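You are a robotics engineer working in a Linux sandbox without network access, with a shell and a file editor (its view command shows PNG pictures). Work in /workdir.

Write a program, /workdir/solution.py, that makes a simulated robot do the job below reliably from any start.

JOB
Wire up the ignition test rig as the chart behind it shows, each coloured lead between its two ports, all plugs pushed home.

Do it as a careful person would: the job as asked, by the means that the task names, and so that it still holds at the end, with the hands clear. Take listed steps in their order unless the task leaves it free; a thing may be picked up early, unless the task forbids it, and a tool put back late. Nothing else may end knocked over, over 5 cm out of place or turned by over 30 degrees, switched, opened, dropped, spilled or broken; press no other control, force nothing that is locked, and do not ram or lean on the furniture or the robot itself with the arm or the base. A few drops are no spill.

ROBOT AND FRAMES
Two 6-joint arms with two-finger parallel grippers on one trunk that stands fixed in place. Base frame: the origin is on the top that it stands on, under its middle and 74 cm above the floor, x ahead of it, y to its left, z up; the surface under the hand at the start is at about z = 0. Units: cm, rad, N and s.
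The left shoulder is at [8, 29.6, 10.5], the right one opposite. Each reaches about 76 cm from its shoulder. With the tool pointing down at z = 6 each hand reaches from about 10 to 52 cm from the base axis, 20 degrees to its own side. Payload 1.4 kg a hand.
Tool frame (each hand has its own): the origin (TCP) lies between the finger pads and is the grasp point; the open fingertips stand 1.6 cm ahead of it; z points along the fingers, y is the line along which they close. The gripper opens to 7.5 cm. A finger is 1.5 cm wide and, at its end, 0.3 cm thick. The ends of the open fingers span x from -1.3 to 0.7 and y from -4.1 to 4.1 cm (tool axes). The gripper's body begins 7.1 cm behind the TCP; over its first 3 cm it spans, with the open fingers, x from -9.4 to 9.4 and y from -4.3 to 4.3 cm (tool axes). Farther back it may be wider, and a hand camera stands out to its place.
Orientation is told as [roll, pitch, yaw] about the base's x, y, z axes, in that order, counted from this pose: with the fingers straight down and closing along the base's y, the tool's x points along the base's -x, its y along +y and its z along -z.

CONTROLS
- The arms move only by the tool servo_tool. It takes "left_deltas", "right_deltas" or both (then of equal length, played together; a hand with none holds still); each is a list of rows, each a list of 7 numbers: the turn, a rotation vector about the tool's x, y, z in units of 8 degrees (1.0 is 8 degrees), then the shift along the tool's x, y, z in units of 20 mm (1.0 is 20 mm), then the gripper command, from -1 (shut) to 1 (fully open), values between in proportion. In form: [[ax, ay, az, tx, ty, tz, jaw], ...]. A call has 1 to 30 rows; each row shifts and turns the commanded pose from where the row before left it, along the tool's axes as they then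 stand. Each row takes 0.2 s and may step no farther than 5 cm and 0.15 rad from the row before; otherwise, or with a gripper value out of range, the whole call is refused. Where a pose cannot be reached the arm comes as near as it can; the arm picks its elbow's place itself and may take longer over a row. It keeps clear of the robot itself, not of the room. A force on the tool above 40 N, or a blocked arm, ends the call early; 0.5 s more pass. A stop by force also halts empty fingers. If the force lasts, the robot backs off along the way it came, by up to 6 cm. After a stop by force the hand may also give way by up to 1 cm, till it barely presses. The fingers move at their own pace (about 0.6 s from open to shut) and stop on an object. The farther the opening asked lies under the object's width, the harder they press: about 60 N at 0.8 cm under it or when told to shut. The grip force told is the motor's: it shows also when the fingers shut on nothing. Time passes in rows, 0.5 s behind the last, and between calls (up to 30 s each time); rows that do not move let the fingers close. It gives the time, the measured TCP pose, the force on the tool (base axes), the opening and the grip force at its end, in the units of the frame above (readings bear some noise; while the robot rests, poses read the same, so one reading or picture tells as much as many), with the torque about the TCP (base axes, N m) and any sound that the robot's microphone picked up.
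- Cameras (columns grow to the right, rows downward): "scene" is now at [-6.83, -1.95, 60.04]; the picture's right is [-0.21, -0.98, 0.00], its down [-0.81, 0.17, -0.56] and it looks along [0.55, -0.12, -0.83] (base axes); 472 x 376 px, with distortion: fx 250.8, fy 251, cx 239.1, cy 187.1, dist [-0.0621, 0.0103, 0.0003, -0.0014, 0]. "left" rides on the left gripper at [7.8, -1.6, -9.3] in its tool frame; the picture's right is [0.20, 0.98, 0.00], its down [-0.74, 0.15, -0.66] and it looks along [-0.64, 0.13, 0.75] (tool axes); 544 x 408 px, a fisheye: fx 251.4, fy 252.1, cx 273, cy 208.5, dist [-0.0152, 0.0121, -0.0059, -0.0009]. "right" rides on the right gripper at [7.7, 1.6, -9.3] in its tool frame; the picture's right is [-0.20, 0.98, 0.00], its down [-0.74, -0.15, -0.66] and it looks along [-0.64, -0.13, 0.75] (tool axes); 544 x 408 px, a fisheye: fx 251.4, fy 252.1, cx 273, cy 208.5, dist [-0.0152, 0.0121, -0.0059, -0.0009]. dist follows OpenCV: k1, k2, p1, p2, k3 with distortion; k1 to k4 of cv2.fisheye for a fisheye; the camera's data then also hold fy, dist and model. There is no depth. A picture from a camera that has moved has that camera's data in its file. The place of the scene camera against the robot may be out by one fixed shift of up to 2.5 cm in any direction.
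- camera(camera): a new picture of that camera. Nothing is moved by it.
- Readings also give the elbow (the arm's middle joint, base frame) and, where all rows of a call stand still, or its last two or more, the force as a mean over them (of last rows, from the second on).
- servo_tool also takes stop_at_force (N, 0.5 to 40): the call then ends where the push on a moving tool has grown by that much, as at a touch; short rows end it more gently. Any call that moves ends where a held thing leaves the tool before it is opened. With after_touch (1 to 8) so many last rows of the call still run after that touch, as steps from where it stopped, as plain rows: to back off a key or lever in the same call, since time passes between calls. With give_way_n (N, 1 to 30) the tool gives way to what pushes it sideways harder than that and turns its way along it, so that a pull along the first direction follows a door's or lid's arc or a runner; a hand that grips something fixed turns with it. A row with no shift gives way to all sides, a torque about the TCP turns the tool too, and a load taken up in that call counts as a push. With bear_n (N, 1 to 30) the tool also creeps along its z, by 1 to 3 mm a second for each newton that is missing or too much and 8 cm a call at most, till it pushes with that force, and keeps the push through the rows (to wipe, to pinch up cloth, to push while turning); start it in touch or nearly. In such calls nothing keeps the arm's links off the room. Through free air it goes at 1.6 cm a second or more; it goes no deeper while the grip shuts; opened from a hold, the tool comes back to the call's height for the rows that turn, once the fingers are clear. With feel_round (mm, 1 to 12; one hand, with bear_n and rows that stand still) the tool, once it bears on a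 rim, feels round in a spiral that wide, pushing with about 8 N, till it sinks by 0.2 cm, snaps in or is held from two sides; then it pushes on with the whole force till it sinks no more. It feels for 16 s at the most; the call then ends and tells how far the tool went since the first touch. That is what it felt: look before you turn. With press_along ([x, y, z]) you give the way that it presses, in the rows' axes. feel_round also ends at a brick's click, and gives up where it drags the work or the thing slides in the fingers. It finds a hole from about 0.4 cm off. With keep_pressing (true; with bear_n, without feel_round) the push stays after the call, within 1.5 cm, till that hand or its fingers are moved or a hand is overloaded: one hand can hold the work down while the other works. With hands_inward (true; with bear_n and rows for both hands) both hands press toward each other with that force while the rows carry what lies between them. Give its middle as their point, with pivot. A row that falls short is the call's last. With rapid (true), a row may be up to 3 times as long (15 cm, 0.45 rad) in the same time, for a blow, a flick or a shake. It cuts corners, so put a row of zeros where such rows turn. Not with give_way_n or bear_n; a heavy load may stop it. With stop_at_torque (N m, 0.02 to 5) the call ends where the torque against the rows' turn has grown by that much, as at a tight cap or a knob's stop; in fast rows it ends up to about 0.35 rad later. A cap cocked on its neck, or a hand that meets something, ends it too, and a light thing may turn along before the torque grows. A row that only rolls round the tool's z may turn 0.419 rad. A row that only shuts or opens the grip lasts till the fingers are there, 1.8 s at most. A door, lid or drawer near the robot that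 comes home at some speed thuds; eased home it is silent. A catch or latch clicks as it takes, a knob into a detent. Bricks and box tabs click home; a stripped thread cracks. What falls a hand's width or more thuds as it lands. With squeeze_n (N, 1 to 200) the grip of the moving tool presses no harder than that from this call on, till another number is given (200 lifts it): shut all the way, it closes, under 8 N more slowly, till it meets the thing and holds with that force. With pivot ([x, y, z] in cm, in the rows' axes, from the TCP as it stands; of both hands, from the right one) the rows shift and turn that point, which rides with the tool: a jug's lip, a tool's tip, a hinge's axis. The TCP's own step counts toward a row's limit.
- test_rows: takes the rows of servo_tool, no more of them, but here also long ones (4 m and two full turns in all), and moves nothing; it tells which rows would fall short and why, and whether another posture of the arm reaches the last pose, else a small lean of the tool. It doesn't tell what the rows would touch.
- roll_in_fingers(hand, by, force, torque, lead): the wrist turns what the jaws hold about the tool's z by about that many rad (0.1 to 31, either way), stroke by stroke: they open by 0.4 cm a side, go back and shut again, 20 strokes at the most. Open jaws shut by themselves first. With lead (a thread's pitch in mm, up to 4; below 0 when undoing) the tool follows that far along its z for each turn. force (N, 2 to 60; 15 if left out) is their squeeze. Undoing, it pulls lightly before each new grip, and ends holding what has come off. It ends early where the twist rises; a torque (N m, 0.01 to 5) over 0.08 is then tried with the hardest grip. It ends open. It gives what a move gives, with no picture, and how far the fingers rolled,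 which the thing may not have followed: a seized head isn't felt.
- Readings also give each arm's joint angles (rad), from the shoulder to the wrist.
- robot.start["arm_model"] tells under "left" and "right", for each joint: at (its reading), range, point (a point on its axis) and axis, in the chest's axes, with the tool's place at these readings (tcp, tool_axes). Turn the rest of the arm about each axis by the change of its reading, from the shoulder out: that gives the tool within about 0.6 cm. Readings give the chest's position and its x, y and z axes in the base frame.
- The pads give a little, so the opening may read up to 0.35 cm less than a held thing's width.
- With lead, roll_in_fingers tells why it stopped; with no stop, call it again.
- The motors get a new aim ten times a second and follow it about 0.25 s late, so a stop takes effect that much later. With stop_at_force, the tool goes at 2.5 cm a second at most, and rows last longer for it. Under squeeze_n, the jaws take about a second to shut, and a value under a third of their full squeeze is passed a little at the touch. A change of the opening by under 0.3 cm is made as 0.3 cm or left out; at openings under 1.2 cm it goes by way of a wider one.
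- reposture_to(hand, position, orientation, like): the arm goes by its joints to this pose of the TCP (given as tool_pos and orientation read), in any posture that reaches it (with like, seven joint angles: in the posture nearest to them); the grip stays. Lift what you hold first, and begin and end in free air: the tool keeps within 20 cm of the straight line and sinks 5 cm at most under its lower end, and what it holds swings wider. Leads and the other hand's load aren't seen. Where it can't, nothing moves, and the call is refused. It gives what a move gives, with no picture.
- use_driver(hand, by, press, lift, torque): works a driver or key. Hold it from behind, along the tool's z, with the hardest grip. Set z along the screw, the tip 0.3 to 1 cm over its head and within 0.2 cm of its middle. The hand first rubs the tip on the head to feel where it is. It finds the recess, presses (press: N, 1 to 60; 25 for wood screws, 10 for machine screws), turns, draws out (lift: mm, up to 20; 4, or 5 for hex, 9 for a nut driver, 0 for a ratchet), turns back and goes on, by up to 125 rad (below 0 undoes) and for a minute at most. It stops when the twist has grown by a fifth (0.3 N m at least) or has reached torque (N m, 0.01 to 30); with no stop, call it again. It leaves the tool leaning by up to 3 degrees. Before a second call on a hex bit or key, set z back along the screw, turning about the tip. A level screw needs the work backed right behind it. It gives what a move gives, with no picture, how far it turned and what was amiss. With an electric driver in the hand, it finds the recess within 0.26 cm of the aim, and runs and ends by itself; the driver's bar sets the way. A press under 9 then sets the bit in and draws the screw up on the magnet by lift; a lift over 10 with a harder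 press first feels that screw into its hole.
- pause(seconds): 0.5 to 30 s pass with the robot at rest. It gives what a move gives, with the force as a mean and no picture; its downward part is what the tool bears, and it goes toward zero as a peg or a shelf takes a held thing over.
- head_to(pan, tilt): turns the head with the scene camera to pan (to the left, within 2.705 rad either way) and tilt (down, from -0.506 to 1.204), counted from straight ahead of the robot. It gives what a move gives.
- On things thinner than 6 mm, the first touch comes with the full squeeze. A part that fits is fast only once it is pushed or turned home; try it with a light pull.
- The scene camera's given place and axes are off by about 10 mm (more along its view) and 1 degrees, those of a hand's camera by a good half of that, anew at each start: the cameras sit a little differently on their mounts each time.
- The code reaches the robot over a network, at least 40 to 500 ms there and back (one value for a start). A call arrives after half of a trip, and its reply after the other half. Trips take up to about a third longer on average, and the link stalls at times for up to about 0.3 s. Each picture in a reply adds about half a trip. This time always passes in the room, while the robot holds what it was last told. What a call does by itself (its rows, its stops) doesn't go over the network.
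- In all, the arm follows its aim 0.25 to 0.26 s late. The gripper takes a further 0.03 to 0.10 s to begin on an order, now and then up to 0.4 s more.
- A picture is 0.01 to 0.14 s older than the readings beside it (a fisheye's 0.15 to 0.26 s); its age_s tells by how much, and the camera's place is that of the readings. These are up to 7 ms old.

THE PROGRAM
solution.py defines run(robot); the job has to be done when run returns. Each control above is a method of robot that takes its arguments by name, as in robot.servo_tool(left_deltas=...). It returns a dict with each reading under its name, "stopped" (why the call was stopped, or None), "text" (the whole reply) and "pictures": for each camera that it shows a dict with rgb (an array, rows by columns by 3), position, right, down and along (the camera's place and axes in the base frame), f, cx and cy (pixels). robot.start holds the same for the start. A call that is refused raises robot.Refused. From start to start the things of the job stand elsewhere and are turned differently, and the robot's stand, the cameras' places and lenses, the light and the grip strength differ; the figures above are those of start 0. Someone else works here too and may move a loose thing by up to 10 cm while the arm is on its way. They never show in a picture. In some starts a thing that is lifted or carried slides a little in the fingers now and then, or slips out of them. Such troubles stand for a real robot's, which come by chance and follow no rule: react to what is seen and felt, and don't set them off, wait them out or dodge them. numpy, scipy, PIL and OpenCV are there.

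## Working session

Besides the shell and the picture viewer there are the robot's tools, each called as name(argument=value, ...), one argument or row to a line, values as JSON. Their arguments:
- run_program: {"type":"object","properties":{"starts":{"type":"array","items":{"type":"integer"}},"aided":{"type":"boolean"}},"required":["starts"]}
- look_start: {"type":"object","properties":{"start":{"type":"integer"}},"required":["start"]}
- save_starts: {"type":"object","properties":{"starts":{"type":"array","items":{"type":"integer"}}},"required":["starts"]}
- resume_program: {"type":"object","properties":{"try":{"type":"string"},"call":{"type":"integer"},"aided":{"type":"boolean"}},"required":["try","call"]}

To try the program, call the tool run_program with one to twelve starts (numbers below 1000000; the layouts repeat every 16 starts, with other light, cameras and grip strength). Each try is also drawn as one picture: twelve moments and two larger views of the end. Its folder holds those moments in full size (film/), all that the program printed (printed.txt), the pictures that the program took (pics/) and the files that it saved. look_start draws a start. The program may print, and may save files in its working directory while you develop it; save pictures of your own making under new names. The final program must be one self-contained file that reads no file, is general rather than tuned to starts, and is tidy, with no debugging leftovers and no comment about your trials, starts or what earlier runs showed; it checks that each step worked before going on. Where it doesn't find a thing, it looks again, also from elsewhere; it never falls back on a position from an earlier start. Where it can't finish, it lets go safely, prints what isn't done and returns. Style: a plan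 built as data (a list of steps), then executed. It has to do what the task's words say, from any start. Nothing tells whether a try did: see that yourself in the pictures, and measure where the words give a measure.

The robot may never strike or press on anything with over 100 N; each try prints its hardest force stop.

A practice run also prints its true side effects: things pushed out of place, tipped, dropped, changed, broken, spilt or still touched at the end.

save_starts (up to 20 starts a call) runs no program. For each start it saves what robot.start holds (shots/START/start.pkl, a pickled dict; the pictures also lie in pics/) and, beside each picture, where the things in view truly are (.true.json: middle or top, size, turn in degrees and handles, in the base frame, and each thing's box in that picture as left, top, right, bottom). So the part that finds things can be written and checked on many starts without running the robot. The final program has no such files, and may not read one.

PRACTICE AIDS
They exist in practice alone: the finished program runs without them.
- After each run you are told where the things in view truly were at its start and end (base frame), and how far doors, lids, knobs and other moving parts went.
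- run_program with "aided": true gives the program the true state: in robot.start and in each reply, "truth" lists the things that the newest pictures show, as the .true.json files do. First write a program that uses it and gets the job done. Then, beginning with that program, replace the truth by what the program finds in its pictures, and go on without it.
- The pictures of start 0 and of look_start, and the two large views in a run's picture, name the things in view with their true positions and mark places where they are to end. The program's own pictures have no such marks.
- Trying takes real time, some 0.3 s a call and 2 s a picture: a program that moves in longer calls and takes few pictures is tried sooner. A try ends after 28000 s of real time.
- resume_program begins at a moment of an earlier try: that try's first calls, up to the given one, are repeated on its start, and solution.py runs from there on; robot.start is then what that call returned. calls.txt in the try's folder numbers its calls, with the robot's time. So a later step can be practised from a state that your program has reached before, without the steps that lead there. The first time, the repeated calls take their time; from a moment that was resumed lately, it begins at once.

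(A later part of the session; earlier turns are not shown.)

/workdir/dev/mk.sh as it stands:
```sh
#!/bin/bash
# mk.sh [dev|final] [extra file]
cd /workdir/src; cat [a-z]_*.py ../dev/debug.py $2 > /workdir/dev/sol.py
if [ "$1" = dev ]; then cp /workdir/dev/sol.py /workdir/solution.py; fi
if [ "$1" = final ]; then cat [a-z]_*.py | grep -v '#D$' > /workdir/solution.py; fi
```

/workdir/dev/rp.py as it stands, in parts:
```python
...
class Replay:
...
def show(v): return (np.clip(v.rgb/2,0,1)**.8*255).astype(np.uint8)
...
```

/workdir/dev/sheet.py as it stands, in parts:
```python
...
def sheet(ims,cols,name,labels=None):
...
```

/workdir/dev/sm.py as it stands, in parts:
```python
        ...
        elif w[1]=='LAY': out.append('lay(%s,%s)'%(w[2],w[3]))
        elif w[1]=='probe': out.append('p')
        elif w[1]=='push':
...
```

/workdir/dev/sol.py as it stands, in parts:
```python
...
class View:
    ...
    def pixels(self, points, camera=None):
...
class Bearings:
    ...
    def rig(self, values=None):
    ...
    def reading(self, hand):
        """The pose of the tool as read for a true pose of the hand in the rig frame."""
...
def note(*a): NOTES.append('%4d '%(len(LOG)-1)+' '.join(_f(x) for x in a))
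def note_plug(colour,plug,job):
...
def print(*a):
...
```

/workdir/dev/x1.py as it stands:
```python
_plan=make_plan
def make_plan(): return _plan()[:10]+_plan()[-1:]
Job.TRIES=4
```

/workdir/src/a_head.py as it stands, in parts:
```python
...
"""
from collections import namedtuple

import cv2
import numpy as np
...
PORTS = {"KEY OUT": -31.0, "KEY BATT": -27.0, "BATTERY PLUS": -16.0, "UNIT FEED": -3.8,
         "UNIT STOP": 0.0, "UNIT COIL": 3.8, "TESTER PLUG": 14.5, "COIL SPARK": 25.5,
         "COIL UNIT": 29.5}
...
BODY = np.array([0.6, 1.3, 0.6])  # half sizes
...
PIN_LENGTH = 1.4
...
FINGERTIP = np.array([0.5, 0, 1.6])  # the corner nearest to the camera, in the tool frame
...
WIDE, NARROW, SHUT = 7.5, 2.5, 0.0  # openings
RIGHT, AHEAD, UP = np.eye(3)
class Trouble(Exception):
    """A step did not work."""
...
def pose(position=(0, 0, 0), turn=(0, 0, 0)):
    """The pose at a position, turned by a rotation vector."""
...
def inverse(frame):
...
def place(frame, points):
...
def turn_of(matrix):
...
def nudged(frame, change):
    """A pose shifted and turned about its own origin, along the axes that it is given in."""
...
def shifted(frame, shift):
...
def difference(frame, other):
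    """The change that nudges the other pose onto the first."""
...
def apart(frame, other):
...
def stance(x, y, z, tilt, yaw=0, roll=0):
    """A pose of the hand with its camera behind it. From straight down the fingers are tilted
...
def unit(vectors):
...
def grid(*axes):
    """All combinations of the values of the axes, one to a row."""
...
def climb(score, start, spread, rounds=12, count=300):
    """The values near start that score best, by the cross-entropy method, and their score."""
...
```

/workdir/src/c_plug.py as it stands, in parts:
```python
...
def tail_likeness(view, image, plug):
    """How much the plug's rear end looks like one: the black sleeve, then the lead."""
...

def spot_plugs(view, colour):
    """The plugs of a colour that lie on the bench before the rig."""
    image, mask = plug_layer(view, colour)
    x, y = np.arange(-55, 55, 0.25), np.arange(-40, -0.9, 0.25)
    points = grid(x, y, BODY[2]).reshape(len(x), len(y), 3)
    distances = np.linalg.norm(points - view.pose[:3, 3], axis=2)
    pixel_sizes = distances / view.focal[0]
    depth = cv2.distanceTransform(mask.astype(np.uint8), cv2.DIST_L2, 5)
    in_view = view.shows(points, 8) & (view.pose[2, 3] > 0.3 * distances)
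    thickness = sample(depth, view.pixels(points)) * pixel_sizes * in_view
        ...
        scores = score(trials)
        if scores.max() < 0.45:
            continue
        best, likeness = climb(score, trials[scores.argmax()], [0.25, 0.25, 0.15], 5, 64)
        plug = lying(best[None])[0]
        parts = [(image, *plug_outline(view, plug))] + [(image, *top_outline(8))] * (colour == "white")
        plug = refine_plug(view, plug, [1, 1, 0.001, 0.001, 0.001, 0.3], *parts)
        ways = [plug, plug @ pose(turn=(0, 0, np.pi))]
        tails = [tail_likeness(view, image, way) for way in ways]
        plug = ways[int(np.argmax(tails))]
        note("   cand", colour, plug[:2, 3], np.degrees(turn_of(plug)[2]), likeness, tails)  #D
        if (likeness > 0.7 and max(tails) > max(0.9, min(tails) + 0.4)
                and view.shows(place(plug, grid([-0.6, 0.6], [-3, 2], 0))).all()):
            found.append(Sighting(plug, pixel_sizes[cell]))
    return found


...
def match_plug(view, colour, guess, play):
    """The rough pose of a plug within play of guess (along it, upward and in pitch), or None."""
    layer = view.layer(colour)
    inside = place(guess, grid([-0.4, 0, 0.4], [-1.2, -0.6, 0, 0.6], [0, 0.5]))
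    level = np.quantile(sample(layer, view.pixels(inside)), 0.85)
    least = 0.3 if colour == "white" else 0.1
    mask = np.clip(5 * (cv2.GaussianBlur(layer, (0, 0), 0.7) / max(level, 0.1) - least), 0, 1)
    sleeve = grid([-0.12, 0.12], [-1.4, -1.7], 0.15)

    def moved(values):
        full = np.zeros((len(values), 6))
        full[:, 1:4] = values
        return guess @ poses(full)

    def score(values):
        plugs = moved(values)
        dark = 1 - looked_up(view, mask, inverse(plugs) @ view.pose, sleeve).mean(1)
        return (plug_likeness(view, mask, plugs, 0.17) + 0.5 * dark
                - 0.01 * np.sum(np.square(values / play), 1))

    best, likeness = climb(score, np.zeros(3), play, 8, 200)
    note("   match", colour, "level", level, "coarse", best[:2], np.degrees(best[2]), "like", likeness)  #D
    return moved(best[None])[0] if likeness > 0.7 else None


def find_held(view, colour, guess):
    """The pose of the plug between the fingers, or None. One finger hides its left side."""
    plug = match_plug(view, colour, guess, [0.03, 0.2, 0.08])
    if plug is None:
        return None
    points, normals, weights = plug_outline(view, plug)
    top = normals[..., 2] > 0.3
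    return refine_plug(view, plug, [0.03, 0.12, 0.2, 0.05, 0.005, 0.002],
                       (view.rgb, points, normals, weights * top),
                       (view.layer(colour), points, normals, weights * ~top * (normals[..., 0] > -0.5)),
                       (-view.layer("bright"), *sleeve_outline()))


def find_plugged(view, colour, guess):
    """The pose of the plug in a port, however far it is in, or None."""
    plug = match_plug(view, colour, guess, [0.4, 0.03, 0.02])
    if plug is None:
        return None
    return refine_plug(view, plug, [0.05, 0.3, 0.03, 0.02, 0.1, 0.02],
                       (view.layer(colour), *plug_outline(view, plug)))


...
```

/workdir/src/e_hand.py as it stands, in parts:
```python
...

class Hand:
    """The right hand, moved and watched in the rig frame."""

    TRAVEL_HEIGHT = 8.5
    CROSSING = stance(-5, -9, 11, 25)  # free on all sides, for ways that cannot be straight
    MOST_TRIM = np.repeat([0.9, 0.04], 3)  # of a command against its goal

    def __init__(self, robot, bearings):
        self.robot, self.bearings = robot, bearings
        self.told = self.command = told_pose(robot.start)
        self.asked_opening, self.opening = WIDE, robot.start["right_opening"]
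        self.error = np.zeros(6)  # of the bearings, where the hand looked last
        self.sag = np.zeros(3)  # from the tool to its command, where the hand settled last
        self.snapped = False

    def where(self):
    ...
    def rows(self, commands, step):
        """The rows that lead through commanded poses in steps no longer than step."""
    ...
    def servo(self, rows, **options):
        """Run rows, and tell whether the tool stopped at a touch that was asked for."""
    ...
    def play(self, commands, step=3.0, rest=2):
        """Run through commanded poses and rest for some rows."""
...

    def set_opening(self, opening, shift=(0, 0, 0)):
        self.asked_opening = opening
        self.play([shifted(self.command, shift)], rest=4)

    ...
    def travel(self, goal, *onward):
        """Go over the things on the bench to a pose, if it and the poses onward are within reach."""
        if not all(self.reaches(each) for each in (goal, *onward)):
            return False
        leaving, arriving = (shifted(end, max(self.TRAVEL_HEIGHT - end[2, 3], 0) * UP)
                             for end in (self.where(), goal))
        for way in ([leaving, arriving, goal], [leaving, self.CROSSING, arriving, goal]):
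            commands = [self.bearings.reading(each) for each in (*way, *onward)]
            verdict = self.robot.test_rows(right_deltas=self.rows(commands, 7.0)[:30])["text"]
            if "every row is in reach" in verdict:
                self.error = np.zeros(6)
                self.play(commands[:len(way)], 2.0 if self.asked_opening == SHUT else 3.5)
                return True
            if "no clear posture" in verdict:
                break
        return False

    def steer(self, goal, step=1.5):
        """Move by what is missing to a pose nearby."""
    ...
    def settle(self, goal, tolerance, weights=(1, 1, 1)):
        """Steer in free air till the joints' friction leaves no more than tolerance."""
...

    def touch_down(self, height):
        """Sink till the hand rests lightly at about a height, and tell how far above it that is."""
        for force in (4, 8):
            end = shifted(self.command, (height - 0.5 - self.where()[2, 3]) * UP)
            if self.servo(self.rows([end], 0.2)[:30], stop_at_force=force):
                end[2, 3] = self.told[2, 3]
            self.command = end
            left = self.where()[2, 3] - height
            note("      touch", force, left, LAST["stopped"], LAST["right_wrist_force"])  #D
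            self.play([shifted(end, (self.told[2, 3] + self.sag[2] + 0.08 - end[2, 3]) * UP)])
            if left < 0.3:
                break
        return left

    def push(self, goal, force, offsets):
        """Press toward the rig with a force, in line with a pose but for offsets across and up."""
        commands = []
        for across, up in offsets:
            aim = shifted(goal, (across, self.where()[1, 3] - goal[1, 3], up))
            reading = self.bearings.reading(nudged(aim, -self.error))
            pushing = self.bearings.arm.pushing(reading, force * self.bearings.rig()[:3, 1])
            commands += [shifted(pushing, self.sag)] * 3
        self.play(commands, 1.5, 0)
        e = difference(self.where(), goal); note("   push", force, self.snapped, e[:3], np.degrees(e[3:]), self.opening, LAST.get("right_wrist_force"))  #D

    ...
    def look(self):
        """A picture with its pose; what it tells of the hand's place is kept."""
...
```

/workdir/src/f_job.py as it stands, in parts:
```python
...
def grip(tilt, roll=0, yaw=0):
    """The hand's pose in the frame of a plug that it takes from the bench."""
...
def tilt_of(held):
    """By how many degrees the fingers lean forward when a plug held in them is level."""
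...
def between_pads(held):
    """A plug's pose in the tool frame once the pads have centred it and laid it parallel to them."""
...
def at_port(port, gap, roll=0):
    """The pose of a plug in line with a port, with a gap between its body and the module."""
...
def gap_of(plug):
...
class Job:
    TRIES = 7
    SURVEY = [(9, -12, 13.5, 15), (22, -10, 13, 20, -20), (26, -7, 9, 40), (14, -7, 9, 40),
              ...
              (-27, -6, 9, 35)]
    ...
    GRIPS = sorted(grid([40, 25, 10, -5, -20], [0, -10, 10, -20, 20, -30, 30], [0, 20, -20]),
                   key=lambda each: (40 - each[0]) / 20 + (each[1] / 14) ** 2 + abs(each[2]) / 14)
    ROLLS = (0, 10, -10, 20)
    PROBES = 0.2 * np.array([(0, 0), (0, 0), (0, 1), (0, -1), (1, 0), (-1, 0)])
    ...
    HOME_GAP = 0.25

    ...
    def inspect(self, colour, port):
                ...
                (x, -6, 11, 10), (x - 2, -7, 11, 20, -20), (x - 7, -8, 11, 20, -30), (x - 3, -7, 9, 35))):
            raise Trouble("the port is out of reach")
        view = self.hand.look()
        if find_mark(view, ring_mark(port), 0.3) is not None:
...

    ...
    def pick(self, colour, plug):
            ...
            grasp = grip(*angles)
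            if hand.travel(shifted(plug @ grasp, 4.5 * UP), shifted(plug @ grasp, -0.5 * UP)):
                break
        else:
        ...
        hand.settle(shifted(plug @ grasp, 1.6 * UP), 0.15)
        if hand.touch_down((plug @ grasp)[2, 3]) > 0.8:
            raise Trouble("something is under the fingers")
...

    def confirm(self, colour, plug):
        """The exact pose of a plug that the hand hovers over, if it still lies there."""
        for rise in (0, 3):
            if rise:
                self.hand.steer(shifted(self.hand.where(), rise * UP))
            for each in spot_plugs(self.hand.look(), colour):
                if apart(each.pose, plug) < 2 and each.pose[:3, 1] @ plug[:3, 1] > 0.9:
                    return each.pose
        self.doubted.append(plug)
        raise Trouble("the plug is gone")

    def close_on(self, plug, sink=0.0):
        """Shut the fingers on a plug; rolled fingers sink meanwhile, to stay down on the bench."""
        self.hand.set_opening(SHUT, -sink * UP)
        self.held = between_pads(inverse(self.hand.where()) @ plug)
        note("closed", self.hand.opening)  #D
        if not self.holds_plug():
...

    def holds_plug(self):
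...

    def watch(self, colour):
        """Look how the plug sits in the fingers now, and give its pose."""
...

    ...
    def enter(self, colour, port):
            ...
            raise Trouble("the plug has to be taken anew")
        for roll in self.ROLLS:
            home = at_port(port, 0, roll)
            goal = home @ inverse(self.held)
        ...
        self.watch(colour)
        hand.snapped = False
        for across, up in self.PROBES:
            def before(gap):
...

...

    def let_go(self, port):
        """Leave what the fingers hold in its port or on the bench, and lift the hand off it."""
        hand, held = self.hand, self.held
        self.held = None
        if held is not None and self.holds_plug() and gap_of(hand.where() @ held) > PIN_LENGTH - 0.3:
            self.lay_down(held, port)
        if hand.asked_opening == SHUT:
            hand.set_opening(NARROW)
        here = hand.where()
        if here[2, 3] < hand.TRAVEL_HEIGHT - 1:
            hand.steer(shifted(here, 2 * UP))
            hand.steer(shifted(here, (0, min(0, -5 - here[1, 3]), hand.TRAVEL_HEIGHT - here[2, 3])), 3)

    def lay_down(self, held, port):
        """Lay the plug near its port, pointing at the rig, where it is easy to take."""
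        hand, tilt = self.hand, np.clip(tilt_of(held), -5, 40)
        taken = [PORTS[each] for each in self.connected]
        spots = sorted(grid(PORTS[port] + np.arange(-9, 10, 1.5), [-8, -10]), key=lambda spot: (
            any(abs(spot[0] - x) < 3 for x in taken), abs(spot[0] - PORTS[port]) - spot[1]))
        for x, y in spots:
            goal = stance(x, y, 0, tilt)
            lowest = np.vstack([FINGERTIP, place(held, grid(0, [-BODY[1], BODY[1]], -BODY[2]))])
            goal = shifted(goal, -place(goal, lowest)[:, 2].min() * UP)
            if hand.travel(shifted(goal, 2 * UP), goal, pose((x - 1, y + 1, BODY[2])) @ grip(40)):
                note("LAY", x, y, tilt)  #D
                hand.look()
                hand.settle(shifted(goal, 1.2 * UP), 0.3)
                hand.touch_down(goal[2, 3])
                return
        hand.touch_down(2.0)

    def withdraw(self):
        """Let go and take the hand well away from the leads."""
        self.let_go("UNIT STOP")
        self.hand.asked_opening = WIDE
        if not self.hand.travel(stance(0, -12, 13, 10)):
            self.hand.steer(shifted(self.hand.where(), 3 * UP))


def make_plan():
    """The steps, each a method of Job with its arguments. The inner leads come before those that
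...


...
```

View /workdir/view/s.png

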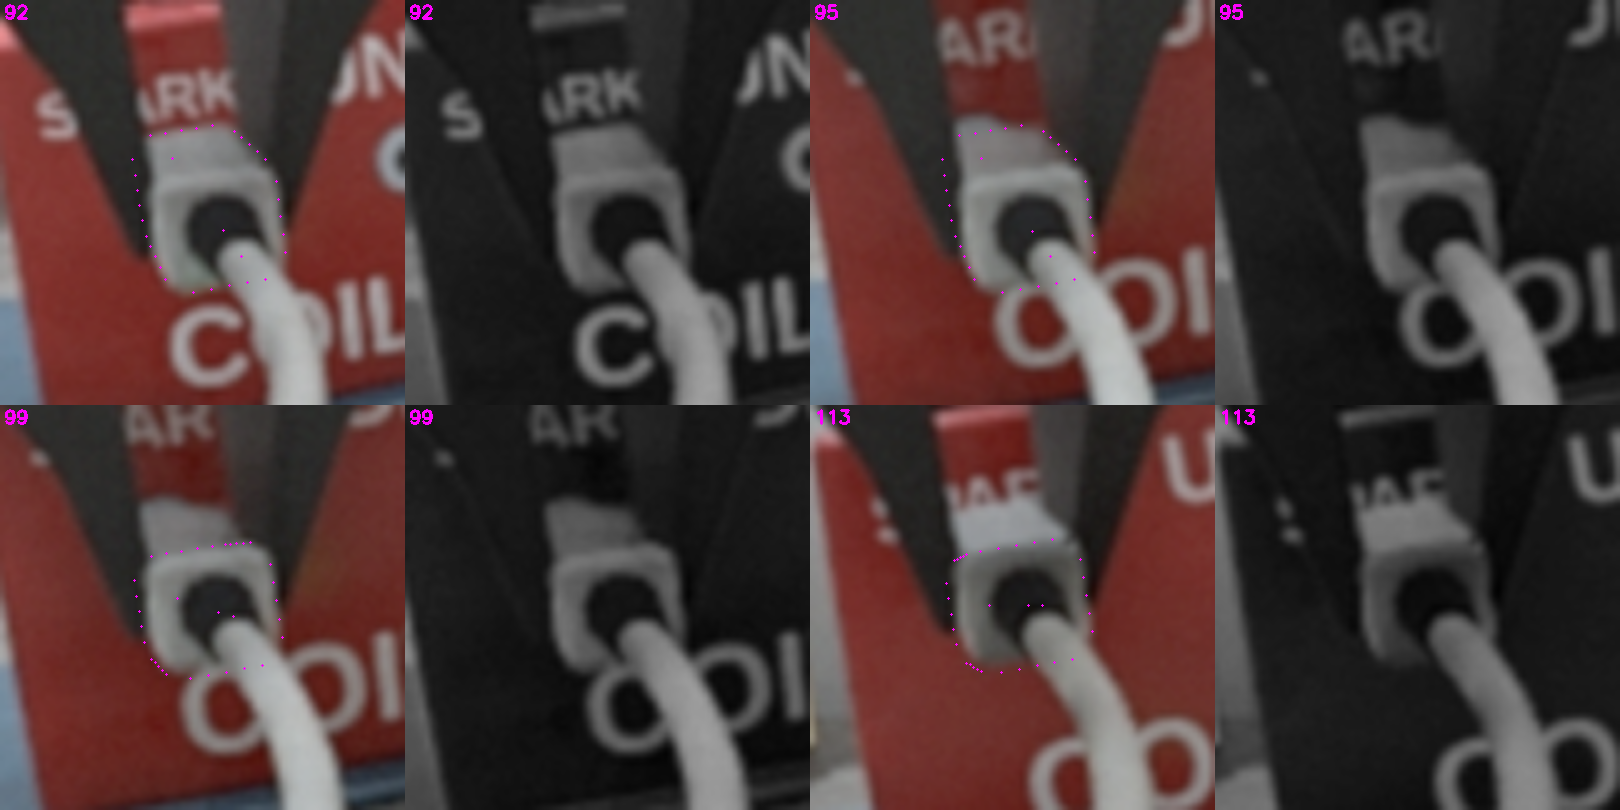

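```bash
cd /workdir; cp -r src /tmp/src_015; python3 - <<'E'
import re
def sub(f,a,b):
    s=open(f).read(); assert s.count(a)==1,(f,a,s.count(a)); open(f,'w').write(s.replace(a,b))
f='src/e_hand.py'
sub(f,'''class Hand:
''','''def approach(goal, start):
    """Poses that lead to a goal from a shift away, and beside them some that ask for room to spare
    on the side of the robot."""
    way = [shifted(goal, share * np.array(start)) for share in (1, 0.75, 0.5, 0.25, 0)]
    return way + [shifted(each, (side, -0.6, -1)) for each, side in zip(way[::-2], (-0.6, 0.6))] + [
        shifted(each, (side, -0.6, -1)) for each, side in zip(way[::-2], (0.6, -0.6))]


class Hand:
''')
sub(f,'''    way = [shifted(goal, share * np.array(start)) for share in (1, 0.75, 0.5, 0.25, 0)]
    return way + [shifted(each, (side, -0.6, -1)) for each, side in zip(way[::-2], (-0.6, 0.6))] + [
        shifted(each, (side, -0.6, -1)) for each, side in zip(way[::-2], (0.6, -0.6))]
''','''    way = [shifted(goal, share * np.array(start)) for share in (1, 0.75, 0.5, 0.25, 0)]
    return way + [shifted(each, (side, -0.6, -1)) for each in (goal, way[2]) for side in (-0.6, 0.6)]
''')
sub(f,'''    MOST_TRIM = np.repeat([0.9, 0.04], 3)  # of a command against its goal
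''','''    MOST_TRIM = np.repeat([0.9, 0.04], 3)  # of a command against its goal
    MOST_LAG = np.repeat([0.5, 0.025], 3)  # of the tool against its command, in free air
''')
sub(f,'''    def set_opening(''','''    def catch_up(self):
        """Forget what the arm could not follow of the command, as the robot does without a word."""
        lag = difference(self.command, self.told)
        if np.any(np.abs(lag) > self.MOST_LAG): note("   LAG", lag[:3], np.degrees(lag[3:]))  #D
        self.command = nudged(self.told, np.clip(lag, -self.MOST_LAG, self.MOST_LAG))

    def set_opening(''')
sub(f,'''            verdict = self.robot.test_rows(right_deltas=self.rows(commands, 7.0)[:30])["text"]
            if "every row is in reach" in verdict:
                self.error = np.zeros(6)
                self.play(commands[:len(way)], 2.0 if self.asked_opening == SHUT else 3.5)
                return True
            if "no clear posture" in verdict:
                break
        return False
''','''            rows = next(rows for step in 2 * 1.3 ** np.arange(20)
                        if len(rows := self.rows(commands, step)) <= 30)
            verdict = self.robot.test_rows(right_deltas=rows)["text"]
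            if "every row is in reach" in verdict:
                self.error = np.zeros(6)
                self.play(commands[:len(way)], 2.0 if self.asked_opening == SHUT else 3.5)
                self.catch_up()
                return True
            if "no clear posture" in verdict:
                break
        return False

    def rise(self):
        """Lift the hand along the planes of its pads, then up and back to the height of travel."""
        here = self.where()
        if here[2, 3] < self.TRAVEL_HEIGHT - 1:
            self.steer(shifted(here, 2 * unit(UP - here[2, 1] * here[:3, 1])))
            _, y, z = self.where()[:3, 3]
            self.steer(shifted(self.where(), (0, min(0, -5 - y), self.TRAVEL_HEIGHT - z)), 3)

    def come_free(self):
        """Head for the crossing, as far as the arm gets."""
        for move in (self.rise, lambda: self.play([self.bearings.reading(self.CROSSING)])):
            with suppress(Trouble):
                move()
        self.catch_up()
''')
s=open(f).read(); a=s.index('    def touch_down'); b=s.index('    def push(')
s=s[:a]+'''    def touch_down(self, height):
        """Sink till the hand rests lightly at about a height, and tell how far above it that is.
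        The joints' friction can pass for a touch, so one that comes early is tried harder."""
        left = np.inf
        for force in (4, 8, 12, 16):
            end = shifted(self.command, (height - 0.5 - self.where()[2, 3]) * UP)
            if self.servo(self.rows([end], 0.2)[:30], stop_at_force=force):
                end[2, 3] = self.told[2, 3]
            self.command = end
            self.catch_up()
            before, left = left, self.where()[2, 3] - height
            note("      touch", force, left, str(LAST["stopped"])[:18])  #D
            if left < 0.42 or before - left < 0.1:
                break
        self.play([shifted(self.command, (self.told[2, 3] + self.sag[2] + 0.08 - self.command[2, 3]) * UP)])
        return left

'''+s[b:]
open(f,'w').write(s)
sub('src/a_head.py','from collections import namedtuple\n','from collections import namedtuple\nfrom contextlib import suppress\n')

f='src/c_plug.py'
sub(f,'''def spot_plugs(view, colour):
    """The plugs of a colour that lie on the bench before the rig."""''','''def alike(plug, other, within):
    """Whether two poses of plugs are within a distance and point the same way."""
    return apart(plug, other) < within and plug[:3, 1] @ other[:3, 1] > 0.9


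def spot_plugs(view, colour, known=()):
    """The plugs of a colour that lie on the bench before the rig. The rear end may be hidden
    where a pose is known."""''')
sub(f,'''        tails = [tail_likeness(view, image, way) for way in ways]
''','''        tails = [tail_likeness(view, image, way) + sum(alike(way, each, 1) for each in known)
                 for way in ways]
''')
sub(f,'''(along it, upward and in pitch), or None."""''','''(along, up, pitch and roll), or None."""''')
sub(f,'full[:, 1:4] = values','full[:, 1:5] = values')
sub(f,'climb(score, np.zeros(3), play, 8, 200)','climb(score, np.zeros(4), play, 8, 200)')
sub(f,'np.degrees(best[2]), "like"','np.degrees(best[2:]), "like"')
sub(f,'[0.03, 0.2, 0.08])','[0.03, 0.2, 0.08, 0.002])')
sub(f,'[0.4, 0.03, 0.02])','[0.4, 0.03, 0.02, 0.4])')

f='src/f_job.py'
sub(f,'''key=lambda each: (40 - each[0]) / 20 + (each[1] / 14) ** 2 + abs(each[2]) / 14)
    ROLLS = (0, 10, -10, 20)''','''key=lambda each: 0.8 * (each[0] < 40) - each[0] / 20
                   + (each[1] / 14) ** 2 + abs(each[2]) / 14)
    ROLLS = (0, 10, -10, 20, 30, 40, 50)''')
sub(f,'''            raise Trouble("the port is out of reach")
        view = self.hand.look()''','''            self.hand.come_free()
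            raise Trouble("the port is out of reach")
        view = self.hand.look()''')
sub(f,'''            if hand.travel(shifted(plug @ grasp, 4.5 * UP), shifted(plug @ grasp, -0.5 * UP)):''','''            if hand.travel(*approach(plug @ grasp, 4.5 * UP)):''')
sub(f,'''        if hand.touch_down((plug @ grasp)[2, 3]) > 0.8:''','''        if hand.touch_down((plug @ grasp)[2, 3]) > 1:''')
sub(f,'''        """The exact pose of a plug that the hand hovers over, if it still lies there."""
        for rise in (0, 3):
            if rise:
                self.hand.steer(shifted(self.hand.where(), rise * UP))
            for each in spot_plugs(self.hand.look(), colour):
                if apart(each.pose, plug) < 2 and each.pose[:3, 1] @ plug[:3, 1] > 0.9:
                    return each.pose
''','''        """The exact pose of a plug that the hand hovers over, if it still lies there. One that is
        missed here, found again and missed again is hidden by a lead, and is taken on trust."""
        for rise in (0, 3):
            if rise:
                self.hand.steer(shifted(self.hand.where(), rise * UP))
            for each in spot_plugs(self.hand.look(), colour, [plug]):
                if alike(each.pose, plug, 2):
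                    return each.pose
        if any(alike(plug, each, 1) for each in self.doubted):
            return plug
''')
s=open(f).read(); a=s.index('    def watch('); b=s.index('        hand.snapped = False\n        for across')
s=s[:a]+'''    def watch(self, colour, least=1.0):
        """Look how the plug sits in the fingers now, and give its pose. It has not slid if its
        rear end, which shows best, has shifted by fewer than least pixels."""
        view = self.hand.look()
        hand = self.hand.where()
        plug = find_held(view, colour, hand @ between_pads(self.held))
        if plug is None or not self.holds_plug():
            raise Trouble("the plug has slipped")
        now, before = (view.pixels(place(each, -BODY[1] * AHEAD)) for each in (plug, hand @ self.held))
        note("   moved", np.linalg.norm(now - before), tilt_of(inverse(hand) @ plug) - tilt_of(self.held))  #D
        if np.linalg.norm(now - before) >= least:
            self.held = inverse(hand) @ plug
        note_plug(colour, hand @ self.held, self)  #D
        return hand @ self.held

    def well_held(self):
        """Whether the fingers hold the plug firmly and will stay off the module when it is home."""
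        _, along, height = place(inverse(self.held), FINGERTIP)
        note("   held", tilt_of(self.held), along, height)  #D
        return 34 < tilt_of(self.held) < 56 and -1.1 < along < 0.25 and height < 0.15

    def carry(self, colour, port):
        """Bring the plug near its port, rolled as far as the arm needs, and give its pose at home.
        It is looked at beside the port, where the ring is not behind it."""
        for _ in range(3):
            tilt = tilt_of(self.held)
            if not 34 < tilt < 56:
                break
            for roll in self.ROLLS:
                home = at_port(port, 0, roll)
                way = approach(home @ inverse(self.held), -3 * AHEAD)
                if self.hand.travel(shifted(way[0], (1.8, -1, 0.6)), *way):
                    break
            else:
                raise Trouble("the port is out of reach")
            note("CARRY", roll)  #D
            self.watch(colour, 0)
            if abs(tilt_of(self.held) - tilt) < 4:
                return home
        raise Trouble("the plug has to be taken anew")

    def enter(self, colour, port):
        """Bring the pin into a port as far as it goes easily, and give the plug's pose at home."""
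        hand = self.hand
        home = self.carry(colour, port)
'''+s[b:]
a=s.index('        for roll in self.ROLLS:\n            plug = at_port(port, gap, roll)'); b=s.index('        hand.snapped = False\n        self.close_on(plug)')
s=s[:a]+'''        for tilt, roll in grid([52, 46, 40], self.ROLLS):
            plug = at_port(port, gap, roll)
            if hand.travel(*approach(plug @ grip(tilt), 3 * plug[:3, 2])):
                break
        else:
            raise Trouble("the port is out of reach")
        note("REGRIP", tilt, roll)  #D
        hand.look()
        hand.settle(plug @ grip(tilt), 0.1)
'''+s[b:]
a=s.index('    def let_go('); b=s.index('def make_plan')
s=s[:a]+'''    def let_go(self, port):
        """Leave what the fingers hold in its port or on the bench, and lift the hand off it."""
        hand = self.hand
        if self.holds_plug() and gap_of(hand.where() @ self.held) > PIN_LENGTH - 0.3:
            self.lay_down(port)
        if hand.asked_opening == SHUT:
            hand.set_opening(NARROW)
        with suppress(Trouble):
            hand.rise()

    def lay_down(self, port):
        """Lay the plug near its port, pointing at the rig, where it is easy to take."""
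        hand, tilt = self.hand, np.clip(tilt_of(self.held), -5, 40)
        taken = [PORTS[each] for each in self.connected]
        spots = sorted(grid(PORTS[port] + np.arange(-12, 13, 1.5), [-7, -9]), key=lambda spot: (
            any(abs(spot[0] - x) < 4.4 for x in taken), abs(spot[0] - PORTS[port]) - spot[1]))
        lowest = np.vstack([FINGERTIP, place(self.held, grid(0, [-BODY[1], BODY[1]], -BODY[2]))])
        for x, y in spots:
            goal = stance(x, y, 0, tilt)
            goal = shifted(goal, -place(goal, lowest)[:, 2].min() * UP)
            again = [pose((x + side, y, BODY[2] - 1)) @ grip(40) for side in (-2, 2)]
            if hand.travel(*approach(goal, 2 * UP), *again):
                note("LAY", x, y, tilt)  #D
                hand.look()
                hand.settle(shifted(goal, 1.2 * UP), 0.3)
                break
        else:
            hand.come_free()
            goal = shifted(hand.where(), -place(hand.where(), lowest)[:, 2].min() * UP)
            hand.steer(shifted(goal, 2 * UP))
        hand.touch_down(goal[2, 3])

    def withdraw(self):
        """Let go and take the hand well away from the leads."""
        with suppress(Trouble):
            self.let_go("UNIT STOP")
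        self.hand.set_opening(WIDE)
        self.hand.come_free()
        self.hand.travel(stance(0, -12, 13, 10))


'''+s[b:]
open(f,'w').write(s)
E
cd dev; ./mk.sh dev /workdir/dev/x1.py; python3 -c "import sol"; python3 - <<'E'
from rp import *
for run in ('015_start0','015_start8','015_start9','015_start5'):
    R=Replay(run); out=[]
    for l in R.notes:
        w=l.split()
        if len(w)>4 and w[1]=='INSPECT' and w[-1]!='None':
            i=int(w[0]); port=' '.join(w[3:-1]); p=find_plugged(R.view(i),w[2],at_port(port,0.3))
            out.append('%s/%s'%(w[-1],None if p is None else '%.2f(%.0f)'%(gap_of(p),np.degrees(turn_of(p)[1]))))
    print(run,' '.join(out))
E
```

```text
015_start0 -0.01/0.00(-2) -0.02/-0.01(-1) -0.03/-0.03(-2) -0.16/-0.07(-5) -0.05/-0.05(-3) 0.00/0.00(0) -0.14/-0.14(-3) -0.04/-0.03(-3)
015_start8 -0.01/-0.01(2) -0.02/-0.02(1) -0.05/-0.04(-3) -0.12/-0.05(-3) -0.05/-0.05(-3) 0.05/0.04(0)
015_start9 0.02/0.02(1) -0.05/-0.06(2) -0.07/-0.05(-2) -0.02/-0.02(-1) -0.03/-0.04(-1) -0.05/-0.03(-4)
015_start5 -0.00/0.01(-1) -0.04/-0.03(-1) -0.04/-0.01(-2) -0.13/-0.07(-4) 0.01/-0.00(-0)
```

```bash
cd /workdir; python3 - <<'E'
def sub(f,a,b):
    s=open(f).read(); assert s.count(a)==1,(f,a,s.count(a)); open(f,'w').write(s.replace(a,b))
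sub('src/f_job.py','''        self.hand.set_opening(SHUT, -sink * UP)
        self.held = between_pads(inverse(self.hand.where()) @ plug)
''','''        self.held = between_pads(inverse(self.hand.where()) @ shifted(plug, sink * UP))
        self.hand.set_opening(SHUT, -sink * UP)
''')
sub('dev/sm.py',"        elif w[1]=='probe'","        elif w[1]=='CARRY' and w[2]!='0': out.append('roll'+w[2])\n        elif w[1]=='REGRIP': out.append('regrip'+w[2]+'/'+w[3])\n        elif w[1]=='probe'")
E
cd dev; ./mk.sh dev /workdir/dev/x1.py; python3 -c "import sol"
```

```text
(no output)
```

run_program(
  starts=[5,8,9,1,2,3],
  aided=true,
)

```text
start 5: the program ran to its end; ended at 753 s after 460 calls; force stops 2, the hardest at 40 N; side effects: none; picture: runs/017_start5/film.png
truly, at the start (base frame, cm): red lead middle [10.3, -9.5, 0.3]; red plug middle [10.2, 0.2, 0.6], turned -55.0 degrees; red plug middle [20.1, -12.1, 0.6], turned -53.0 degrees; yellow lead middle [14.9, -17.7, 0.3]; yellow plug middle [21.2, -2.1, 0.6], turned -79.0 degrees; yellow plug middle [27.3, -30.2, 0.6], turned -84.0 degrees; green lead middle [40.4, -39.1, 0.2]; green plug middle [32.4, -23.3, 0.6], turned -33.0 degrees; green plug middle [56.8, -39.0, 0.6], turned -33.0 degrees; white lead middle [40.1, -33.0, 0.3]; white plug middle [40.4, -23.0, 0.6], turned -55.0 degrees; white plug middle [49.5, -36.2, 0.6], turned -55.0 degrees
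truly, at the end (base frame, cm): red lead middle [17.5, -2.0, 2.2]; red plug middle [17.9, 6.7, 4.2], turned -46.0 degrees; red plug middle [25.7, -1.2, 4.2], turned -43.0 degrees; yellow lead middle [20.3, -10.3, 1.4]; yellow plug middle [24.8, -1.0, 0.6], turned -98.0 degrees; yellow plug middle [34.1, -10.0, 4.3], turned -45.0 degrees; green lead middle [42.6, -31.5, 1.8]; green plug middle [39.7, -15.1, 4.2], turned -45.0 degrees; green plug middle [57.9, -33.3, 4.2], turned -45.0 degrees; white lead middle [46.2, -31.5, 3.4]; white plug middle [47.3, -22.7, 4.2], turned -46.0 degrees; white plug middle [55.1, -30.5, 4.2], turned -45.0 degrees
Not connected: yellow to KEY OUT
calls 461 pics 85 clock 752.7 real 938 troubles 6

start 8: the program ran to its end; ended at 898 s after 584 calls; force stops 4, the hardest at 45 N; side effects: none; picture: runs/017_start8/film.png
truly, at the start (base frame, cm): red lead middle [21.3, -27.7, 0.3]; red plug middle [16.0, -19.3, 0.6], turned -21.0 degrees; red plug middle [30.9, -25.1, 0.6], turned -21.0 degrees; yellow lead middle [15.3, -10.6, 0.2]; yellow plug middle [11.4, 6.1, 0.6], turned -45.0 degrees; yellow plug middle [32.0, -14.3, 0.6], turned -45.0 degrees; green lead middle [42.8, -40.6, 0.2]; green plug middle [37.2, -24.5, 0.6], turned -39.0 degrees; green plug middle [59.8, -42.7, 0.6], turned -39.0 degrees; white lead middle [42.8, -38.5, 0.3]; white plug middle [38.3, -29.7, 0.6], turned -26.0 degrees; white plug middle [52.6, -36.8, 0.6], turned -26.0 degrees
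truly, at the end (base frame, cm): red lead middle [20.4, -5.7, 3.3]; red plug middle [21.5, 3.1, 4.2], turned -46.0 degrees; red plug middle [29.3, -4.7, 4.2], turned -45.0 degrees; yellow lead middle [21.5, -10.1, 1.9]; yellow plug middle [18.6, 5.9, 4.2], turned -45.0 degrees; yellow plug middle [37.9, -13.3, 4.2], turned -46.0 degrees; green lead middle [45.4, -34.6, 1.9]; green plug middle [43.3, -18.7, 4.2], turned -45.0 degrees; green plug middle [61.4, -36.8, 4.2], turned -46.0 degrees; white lead middle [49.7, -35.0, 3.3]; white plug middle [50.8, -26.2, 4.2], turned -46.0 degrees; white plug middle [58.6, -34.0, 4.2], turned -45.0 degrees
All leads are connected.
calls 585 pics 107 clock 897.7 real 1067 troubles 7

start 9: the program ran to its end; ended at 866 s after 543 calls; force stops 0; side effects: none; picture: runs/017_start9/film.png
truly, at the start (base frame, cm): red lead middle [13.9, -13.1, 0.3]; red plug middle [13.1, -3.2, 0.6], turned -49.0 degrees; red plug middle [23.7, -15.2, 0.6], turned -48.0 degrees; yellow lead middle [14.8, -17.4, 0.2]; yellow plug middle [9.0, -1.3, 0.6], turned -38.0 degrees; yellow plug middle [31.8, -19.2, 0.6], turned -38.0 degrees; green lead middle [38.0, -40.4, 0.2]; green plug middle [26.1, -27.5, 0.6], turned -8.0 degrees; green plug middle [53.6, -34.2, 0.6], turned -12.0 degrees; white lead middle [42.6, -42.0, 0.4]; white plug middle [41.5, -31.4, 0.6], turned -42.0 degrees; white plug middle [52.2, -44.7, 0.6], turned -51.0 degrees
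truly, at the end (base frame, cm): red lead middle [20.4, -5.7, 3.3]; red plug middle [21.5, 3.1, 4.2], turned -46.0 degrees; red plug middle [29.3, -4.7, 4.2], turned -45.0 degrees; yellow lead middle [21.6, -10.0, 2.1]; yellow plug middle [18.7, 5.9, 4.2], turned -45.0 degrees; yellow plug middle [37.9, -13.3, 4.2], turned -45.0 degrees; green lead middle [43.7, -32.8, 1.7]; green plug middle [43.3, -18.7, 4.2], turned -46.0 degrees; green plug middle [61.4, -36.8, 4.2], turned -46.0 degrees; white lead middle [51.4, -35.7, 3.2]; white plug middle [50.8, -26.3, 4.2], turned -45.0 degrees; white plug middle [58.6, -34.1, 4.2], turned -44.0 degrees
All leads are connected.
calls 544 pics 85 clock 865.6 real 1045 troubles 2

start 1: the program ran to its end; ended at 1296 s after 761 calls; force stops 1, the hardest at 58 N; side effects: none; picture: runs/017_start1/film.png
truly, at the start (base frame, cm): red lead middle [21.8, -18.5, 0.3]; red plug middle [24.7, -9.0, 0.6], turned -71.0 degrees; red plug middle [30.2, -23.9, 0.6], turned -70.0 degrees; yellow lead middle [15.8, -9.4, 0.3]; yellow plug middle [12.1, 6.6, 0.6], turned -47.0 degrees; yellow plug middle [32.2, -11.5, 0.6], turned -37.0 degrees; green lead middle [45.3, -43.6, 0.2]; green plug middle [38.4, -27.9, 0.6], turned -34.0 degrees; green plug middle [62.5, -44.1, 0.6], turned -34.0 degrees; white lead middle [44.0, -40.9, 0.3]; white plug middle [43.9, -30.9, 0.6], turned -53.0 degrees
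truly, at the end (base frame, cm): red lead middle [20.9, -7.9, 1.6]; red plug middle [21.5, 3.1, 4.2], turned -45.0 degrees; red plug middle [29.8, -14.0, 0.6], turned -79.0 degrees; yellow lead middle [25.2, -11.7, 1.8]; yellow plug middle [32.3, -16.5, 0.6], turned -30.0 degrees; yellow plug middle [18.6, 6.0, 4.2], turned -46.0 degrees; green lead middle [45.5, -34.6, 1.9]; green plug middle [43.3, -18.7, 4.2], turned -45.0 degrees; green plug middle [61.4, -36.9, 4.2], turned -45.0 degrees; white lead middle [49.7, -35.0, 3.4]; white plug middle [50.8, -26.2, 4.2], turned -46.0 degrees; white plug middle [58.6, -34.0, 4.2], turned -45.0 degrees
Not connected: red to BATTERY PLUS, yellow to UNIT FEED
calls 762 pics 179 clock 1295.5 real 1354 troubles 14

start 2: the program ran to its end; ended at 774 s after 503 calls; force stops 0; side effects: none; picture: runs/017_start2/film.png
truly, at the start (base frame, cm): red lead middle [18.3, -11.2, 0.3]; red plug middle [14.6, -1.9, 0.6], turned -32.0 degrees; red plug middle [28.3, -10.3, 0.6], turned -32.0 degrees; yellow lead middle [13.5, -17.6, 0.2]; yellow plug middle [9.7, -0.9, 0.6], turned -45.0 degrees; yellow plug middle [30.1, -21.5, 0.6], turned -45.0 degrees; green lead middle [43.2, -45.1, 0.2]; green plug middle [38.5, -28.6, 0.6], turned -42.0 degrees; white lead middle [44.4, -33.1, 0.8]; white plug middle [42.9, -23.1, 0.6], turned -46.0 degrees; white plug middle [54.0, -34.6, 0.6], turned -46.0 degrees
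truly, at the end (base frame, cm): red lead middle [20.7, -5.4, 2.2]; red plug middle [21.5, 3.1, 4.2], turned -46.0 degrees; red plug middle [29.3, -4.7, 4.2], turned -44.0 degrees; yellow lead middle [21.6, -10.0, 2.1]; yellow plug middle [18.7, 5.9, 4.2], turned -45.0 degrees; yellow plug middle [37.9, -13.3, 4.2], turned -45.0 degrees; green lead middle [45.5, -34.6, 1.8]; green plug middle [43.3, -18.7, 4.2], turned -45.0 degrees; green plug middle [61.4, -36.8, 4.2], turned -46.0 degrees; white lead middle [49.9, -35.1, 4.4]; white plug middle [50.8, -26.2, 4.2], turned -46.0 degrees; white plug middle [58.6, -34.0, 4.2], turned -46.0 degrees
All leads are connected.
calls 504 pics 82 clock 774.3 real 962 troubles 2

start 3: the program ran to its end; ended at 877 s after 470 calls; force stops 1, the hardest at 40 N; side effects: none; picture: runs/017_start3/film.png
truly, at the start (base frame, cm): red lead middle [18.2, -11.8, 0.3]; red plug middle [20.4, -2.0, 0.6], turned -66.0 degrees; red plug middle [26.9, -16.6, 0.6], turned -66.0 degrees; yellow lead middle [16.0, -15.7, 0.2]; yellow plug middle [12.8, 1.1, 0.6], turned -47.0 degrees; yellow plug middle [32.6, -20.1, 0.6], turned -47.0 degrees; green lead middle [41.6, -38.4, 0.2]; green plug middle [37.9, -21.7, 0.6], turned -45.0 degrees; white lead middle [45.1, -40.0, 0.3]; white plug middle [40.8, -31.0, 0.6], turned -28.0 degrees; white plug middle [54.9, -38.5, 0.6], turned -28.0 degrees
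truly, at the end (base frame, cm): red lead middle [20.4, -5.7, 3.4]; red plug middle [21.5, 3.1, 4.2], turned -46.0 degrees; red plug middle [29.3, -4.7, 4.2], turned -44.0 degrees; yellow lead middle [21.7, -10.3, 1.8]; yellow plug middle [18.6, 5.9, 4.2], turned -45.0 degrees; yellow plug middle [37.9, -13.3, 4.2], turned -45.0 degrees; green lead middle [45.5, -34.6, 1.8]; green plug middle [43.3, -18.7, 4.2], turned -45.0 degrees; green plug middle [61.4, -36.8, 4.2], turned -46.0 degrees; white lead middle [50.7, -36.7, 1.9]; white plug middle [50.8, -26.2, 4.2], turned -45.0 degrees; white plug middle [59.5, -39.2, 0.6], turned -47.0 degrees
Not connected: white to COIL SPARK
calls 471 pics 83 clock 876.4 real 995 troubles 6
```

```bash
cd /workdir/dev; python3 sm.py '017_*' | cut -c1-420
```

```text
017_start1 clean: 14/0.02 11/-0.02 20/-0.00 14/-0.01
   g:UNIT @166 pick(34 -5 -14) !172:something is under the fingers @182 pick(34 -5 -13) !188:something is under the fingers STOPreach, approached as far as the arm can: row 2 (row 2: the arm can't take that pose from t @198 pick(35 -5 -14) STOPreach, approached as far as the arm can: row 4 (row 4: the arm can't take that pose from t !207:the arm was stopped lay(31.00,-7.00) @226 pick(31 -5 -0) p snap14 gap=-0.08 
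   r:PLUS !346:no plug is seen !379:no plug is seen !412:no plug is seen !445:no plug is seen 
   y:OUT @485 pick(-36 -5 -9 grip 10 0 -20) !492:the plug has to be taken anew lay(-22.00,-9.00) @525 pick(-22 -9 -42 grip 40 0 20) !528:the plug is gone @557 pick(-24 -8 -19) !560:the plug is gone @595 pick(-15 -4 52) p snap20 gap=-0.10 
   y:FEED @638 pick(-22 -10 -37) !641:the plug is gone @676 pick(-22 -10 -27) !687:the plug has slipped lay(-3.80,-7.00) @716 pick(-28 -2 -108 grip 10 20 20) STOPright hand): the force on the tool passed its limit at 58 N (the readings are from after t !719:the arm was stopped !754:no plug is seen
017_start2 clean: 14/-0.01 23/-0.01 14/-0.11 17/-0.03 23/-0.04 23/-0.06
   w:SPARK @82 pick(25 -2 36 grip 40 -10 0) p snap17 gap=-0.10 
   y:OUT @352 pick(-32 -12 -0 grip -5 10 0) !358:the plug has to be taken anew @381 pick(-4 -8 -33) !390:the plug has to be taken anew lay(-22.00,-7.00) @418 pick(-21 -6 -10) p snap17 gap=-0.06 
017_start3 clean: 14/0.00 17/-0.03 14/-0.10 17/-0.02 23/-0.05
   w:SPARK @81 pick(29 -4 -3) !87:something is under the fingers @97 pick(29 -4 -3) !104:the fingers did not get the plug @115 pick(29 -4 -2) !123:the fingers did not get the plug @134 pick(29 -4 -3) !141:the fingers did not get the plug 
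   r:PLUS @294 pick(-9 -10 -44) p gap=0.36 regrip52/0 STOPright hand): the arm was blocked; the commanded pose is now the measured one'] !341:the arm was stopped gap=0.32 regrip52/0 snap19 STOPright hand): the force on the tool passed its limit at 40 N (the readings are from after t !357:the arm was stopped gap=-0.01 
   y:OUT @383 pick(-31 -8 -3 grip 40 10 20) p snap23 gap=-0.20 
017_start5 clean: 14/0.02 11/0.00 20/-0.00 14/-0.09 20/0.06
   r:BATT @226 pick(-28 -11 -11 grip 25 10 0) !233:the plug has to be taken anew lay(-25.50,-7.00) @258 pick(-25 -7 -17 grip 40 0 20) p snap17 gap=-0.01 
   y:OUT @346 pick(-17 -1 -58 grip 40 20 0) !356:something is under the fingers STOP(right hand): the force on the tool passed its limit at 40 N (the readings are from after  !372:the arm was stopped @380 pick(-17 -1 -57 grip 40 20 0) !390:something is under the fingers @406 pick(-17 -1 -57 grip 40 20 0) STOPright hand): the force on the tool passed its limit at 40 N (the readings are from after t !408:the arm was st
   y:FEED @421 pick(5 -21 -63) p STOPright hand): the arm was blocked; the commanded pose is now the measured one'] !450:the arm was stopped gap=0.23
017_start8 clean: 14/0.01 20/0.00 11/-0.07 23/-0.02
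   w:SPARK @80 pick(28 -2 14) !83:the plug is gone STOPright hand): the force on the tool passed its limit at 40 N (the readings are from after t !85:the arm was stopped STOPreach, approached as far as the arm can: row 2 (row 2: the arm can't take that pose from t STOPreach, approached as far as the arm can: row 2 (row 2: the arm can't take that pose from t !94:the port is out of reach @129 pick(28 -2 14) p snap11 ga
   r:BATT @297 pick(-14 -20 23 grip 40 20 20) !302:the plug has to be taken anew lay(-27.00,-7.00) @322 pick(-26 -6 -0) p snap14 gap=-0.06 
   r:PLUS @365 pick(-7 -11 -59) !376:the plug has to be taken anew lay(-16.00,-7.00) @393 pick(-11 -5 -6) p snap17 gap=-0.00 
   y:OUT @451 pick(-36 -6 2 grip 25 0 20) !456:the plug has to be taken anew lay(-22.00,-7.00) @486 pick(-21 -6 -12) roll10 roll30 p snap23 STOP(right hand): the force on the tool passed its limit at 45 N (the readings are from after  !533:the arm was stopped gap=-0.14 
017_start9 clean: 14/0.01 14/-0.06 20/-0.03 20/-0.03 20/-0.07
   g:UNIT @184 pick(22 -4 42 grip 40 -10 0) p snap14 gap=-0.12 
   r:BATT @235 pick(-28 -11 -5 grip 40 10 0) p snap20 gap=-0.02 
   y:OUT @382 pick(-32 -13 4 grip -5 10 -20) !388:the plug has to be taken anew @411 pick(-4 -8 -37) !419:the port is out of reach lay(-22.00,-7.00) @449 pick(-21 -6 -10) p snap17 gap=-0.07 
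```

```bash
cd /workdir/dev; cat > t3.py <<'E'
import sys
from rp import *
ims=[];lab=[]
for a in sys.argv[1:]:
    run,ids=a.split(':'); R=Replay(run)
    for i in map(int,ids.split(',')):
        while R.L[i][0]!='camera': i+=1
        v=R.view(i); ims.append(show(v)[::-1,::-1][60:,20:-20].copy()); lab.append(run.split('start')[1]+':%d'%i)
sheet(ims,min(3,len(ims)),'s.png',lab)
E
python3 t3.py 017_start1:166,316,557 017_start3:97 017_start5:346 017_start8:80; grep -E "cand red" ../runs/017_start1/notes.txt | awk '$1>310 && $1<347' | cut -c1-90
```

```text
 319    cand red [-7.68 -11.56] -63.05 0.95 [0.05 0.48]
 322    cand red [-7.51 -11.56] -63.11 0.93 [-0.13 0.57]
 325    cand red [-7.78 -11.58] -63.48 0.94 [-0.19 0.60]
 328    cand red [-7.69 -11.51] -61.55 0.93 [-0.18 0.42]
 331    cand red [-7.47 -11.39] -61.57 0.91 [-0.17 0.36]
 331    cand red [-24.14 -4.99] -138.76 0.55 [-0.12 0.05]
 331    cand red [-14.51 -13.82] -113.64 0.55 [-0.12 0.15]
 331    cand red [-21.09 -7.48] -121.79 0.66 [-0.09 0.08]
 334    cand red [-7.92 -11.65] -76.50 0.83 [0.08 0.19]
 334    cand red [-31.48 0.07] 23.65 0.59 [0.64 0.57]
 337    cand red [-7.89 -11.61] -64.24 0.94 [-0.23 0.66]
 340    cand red [-7.91 -11.52] -64.91 0.91 [-0.29 0.69]
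 340    cand red [-32.51 -1.78] 47.13 0.51 [0.79 0.68]
 346    cand red [-7.91 -11.57] -65.29 0.88 [-0.24 0.59]
```

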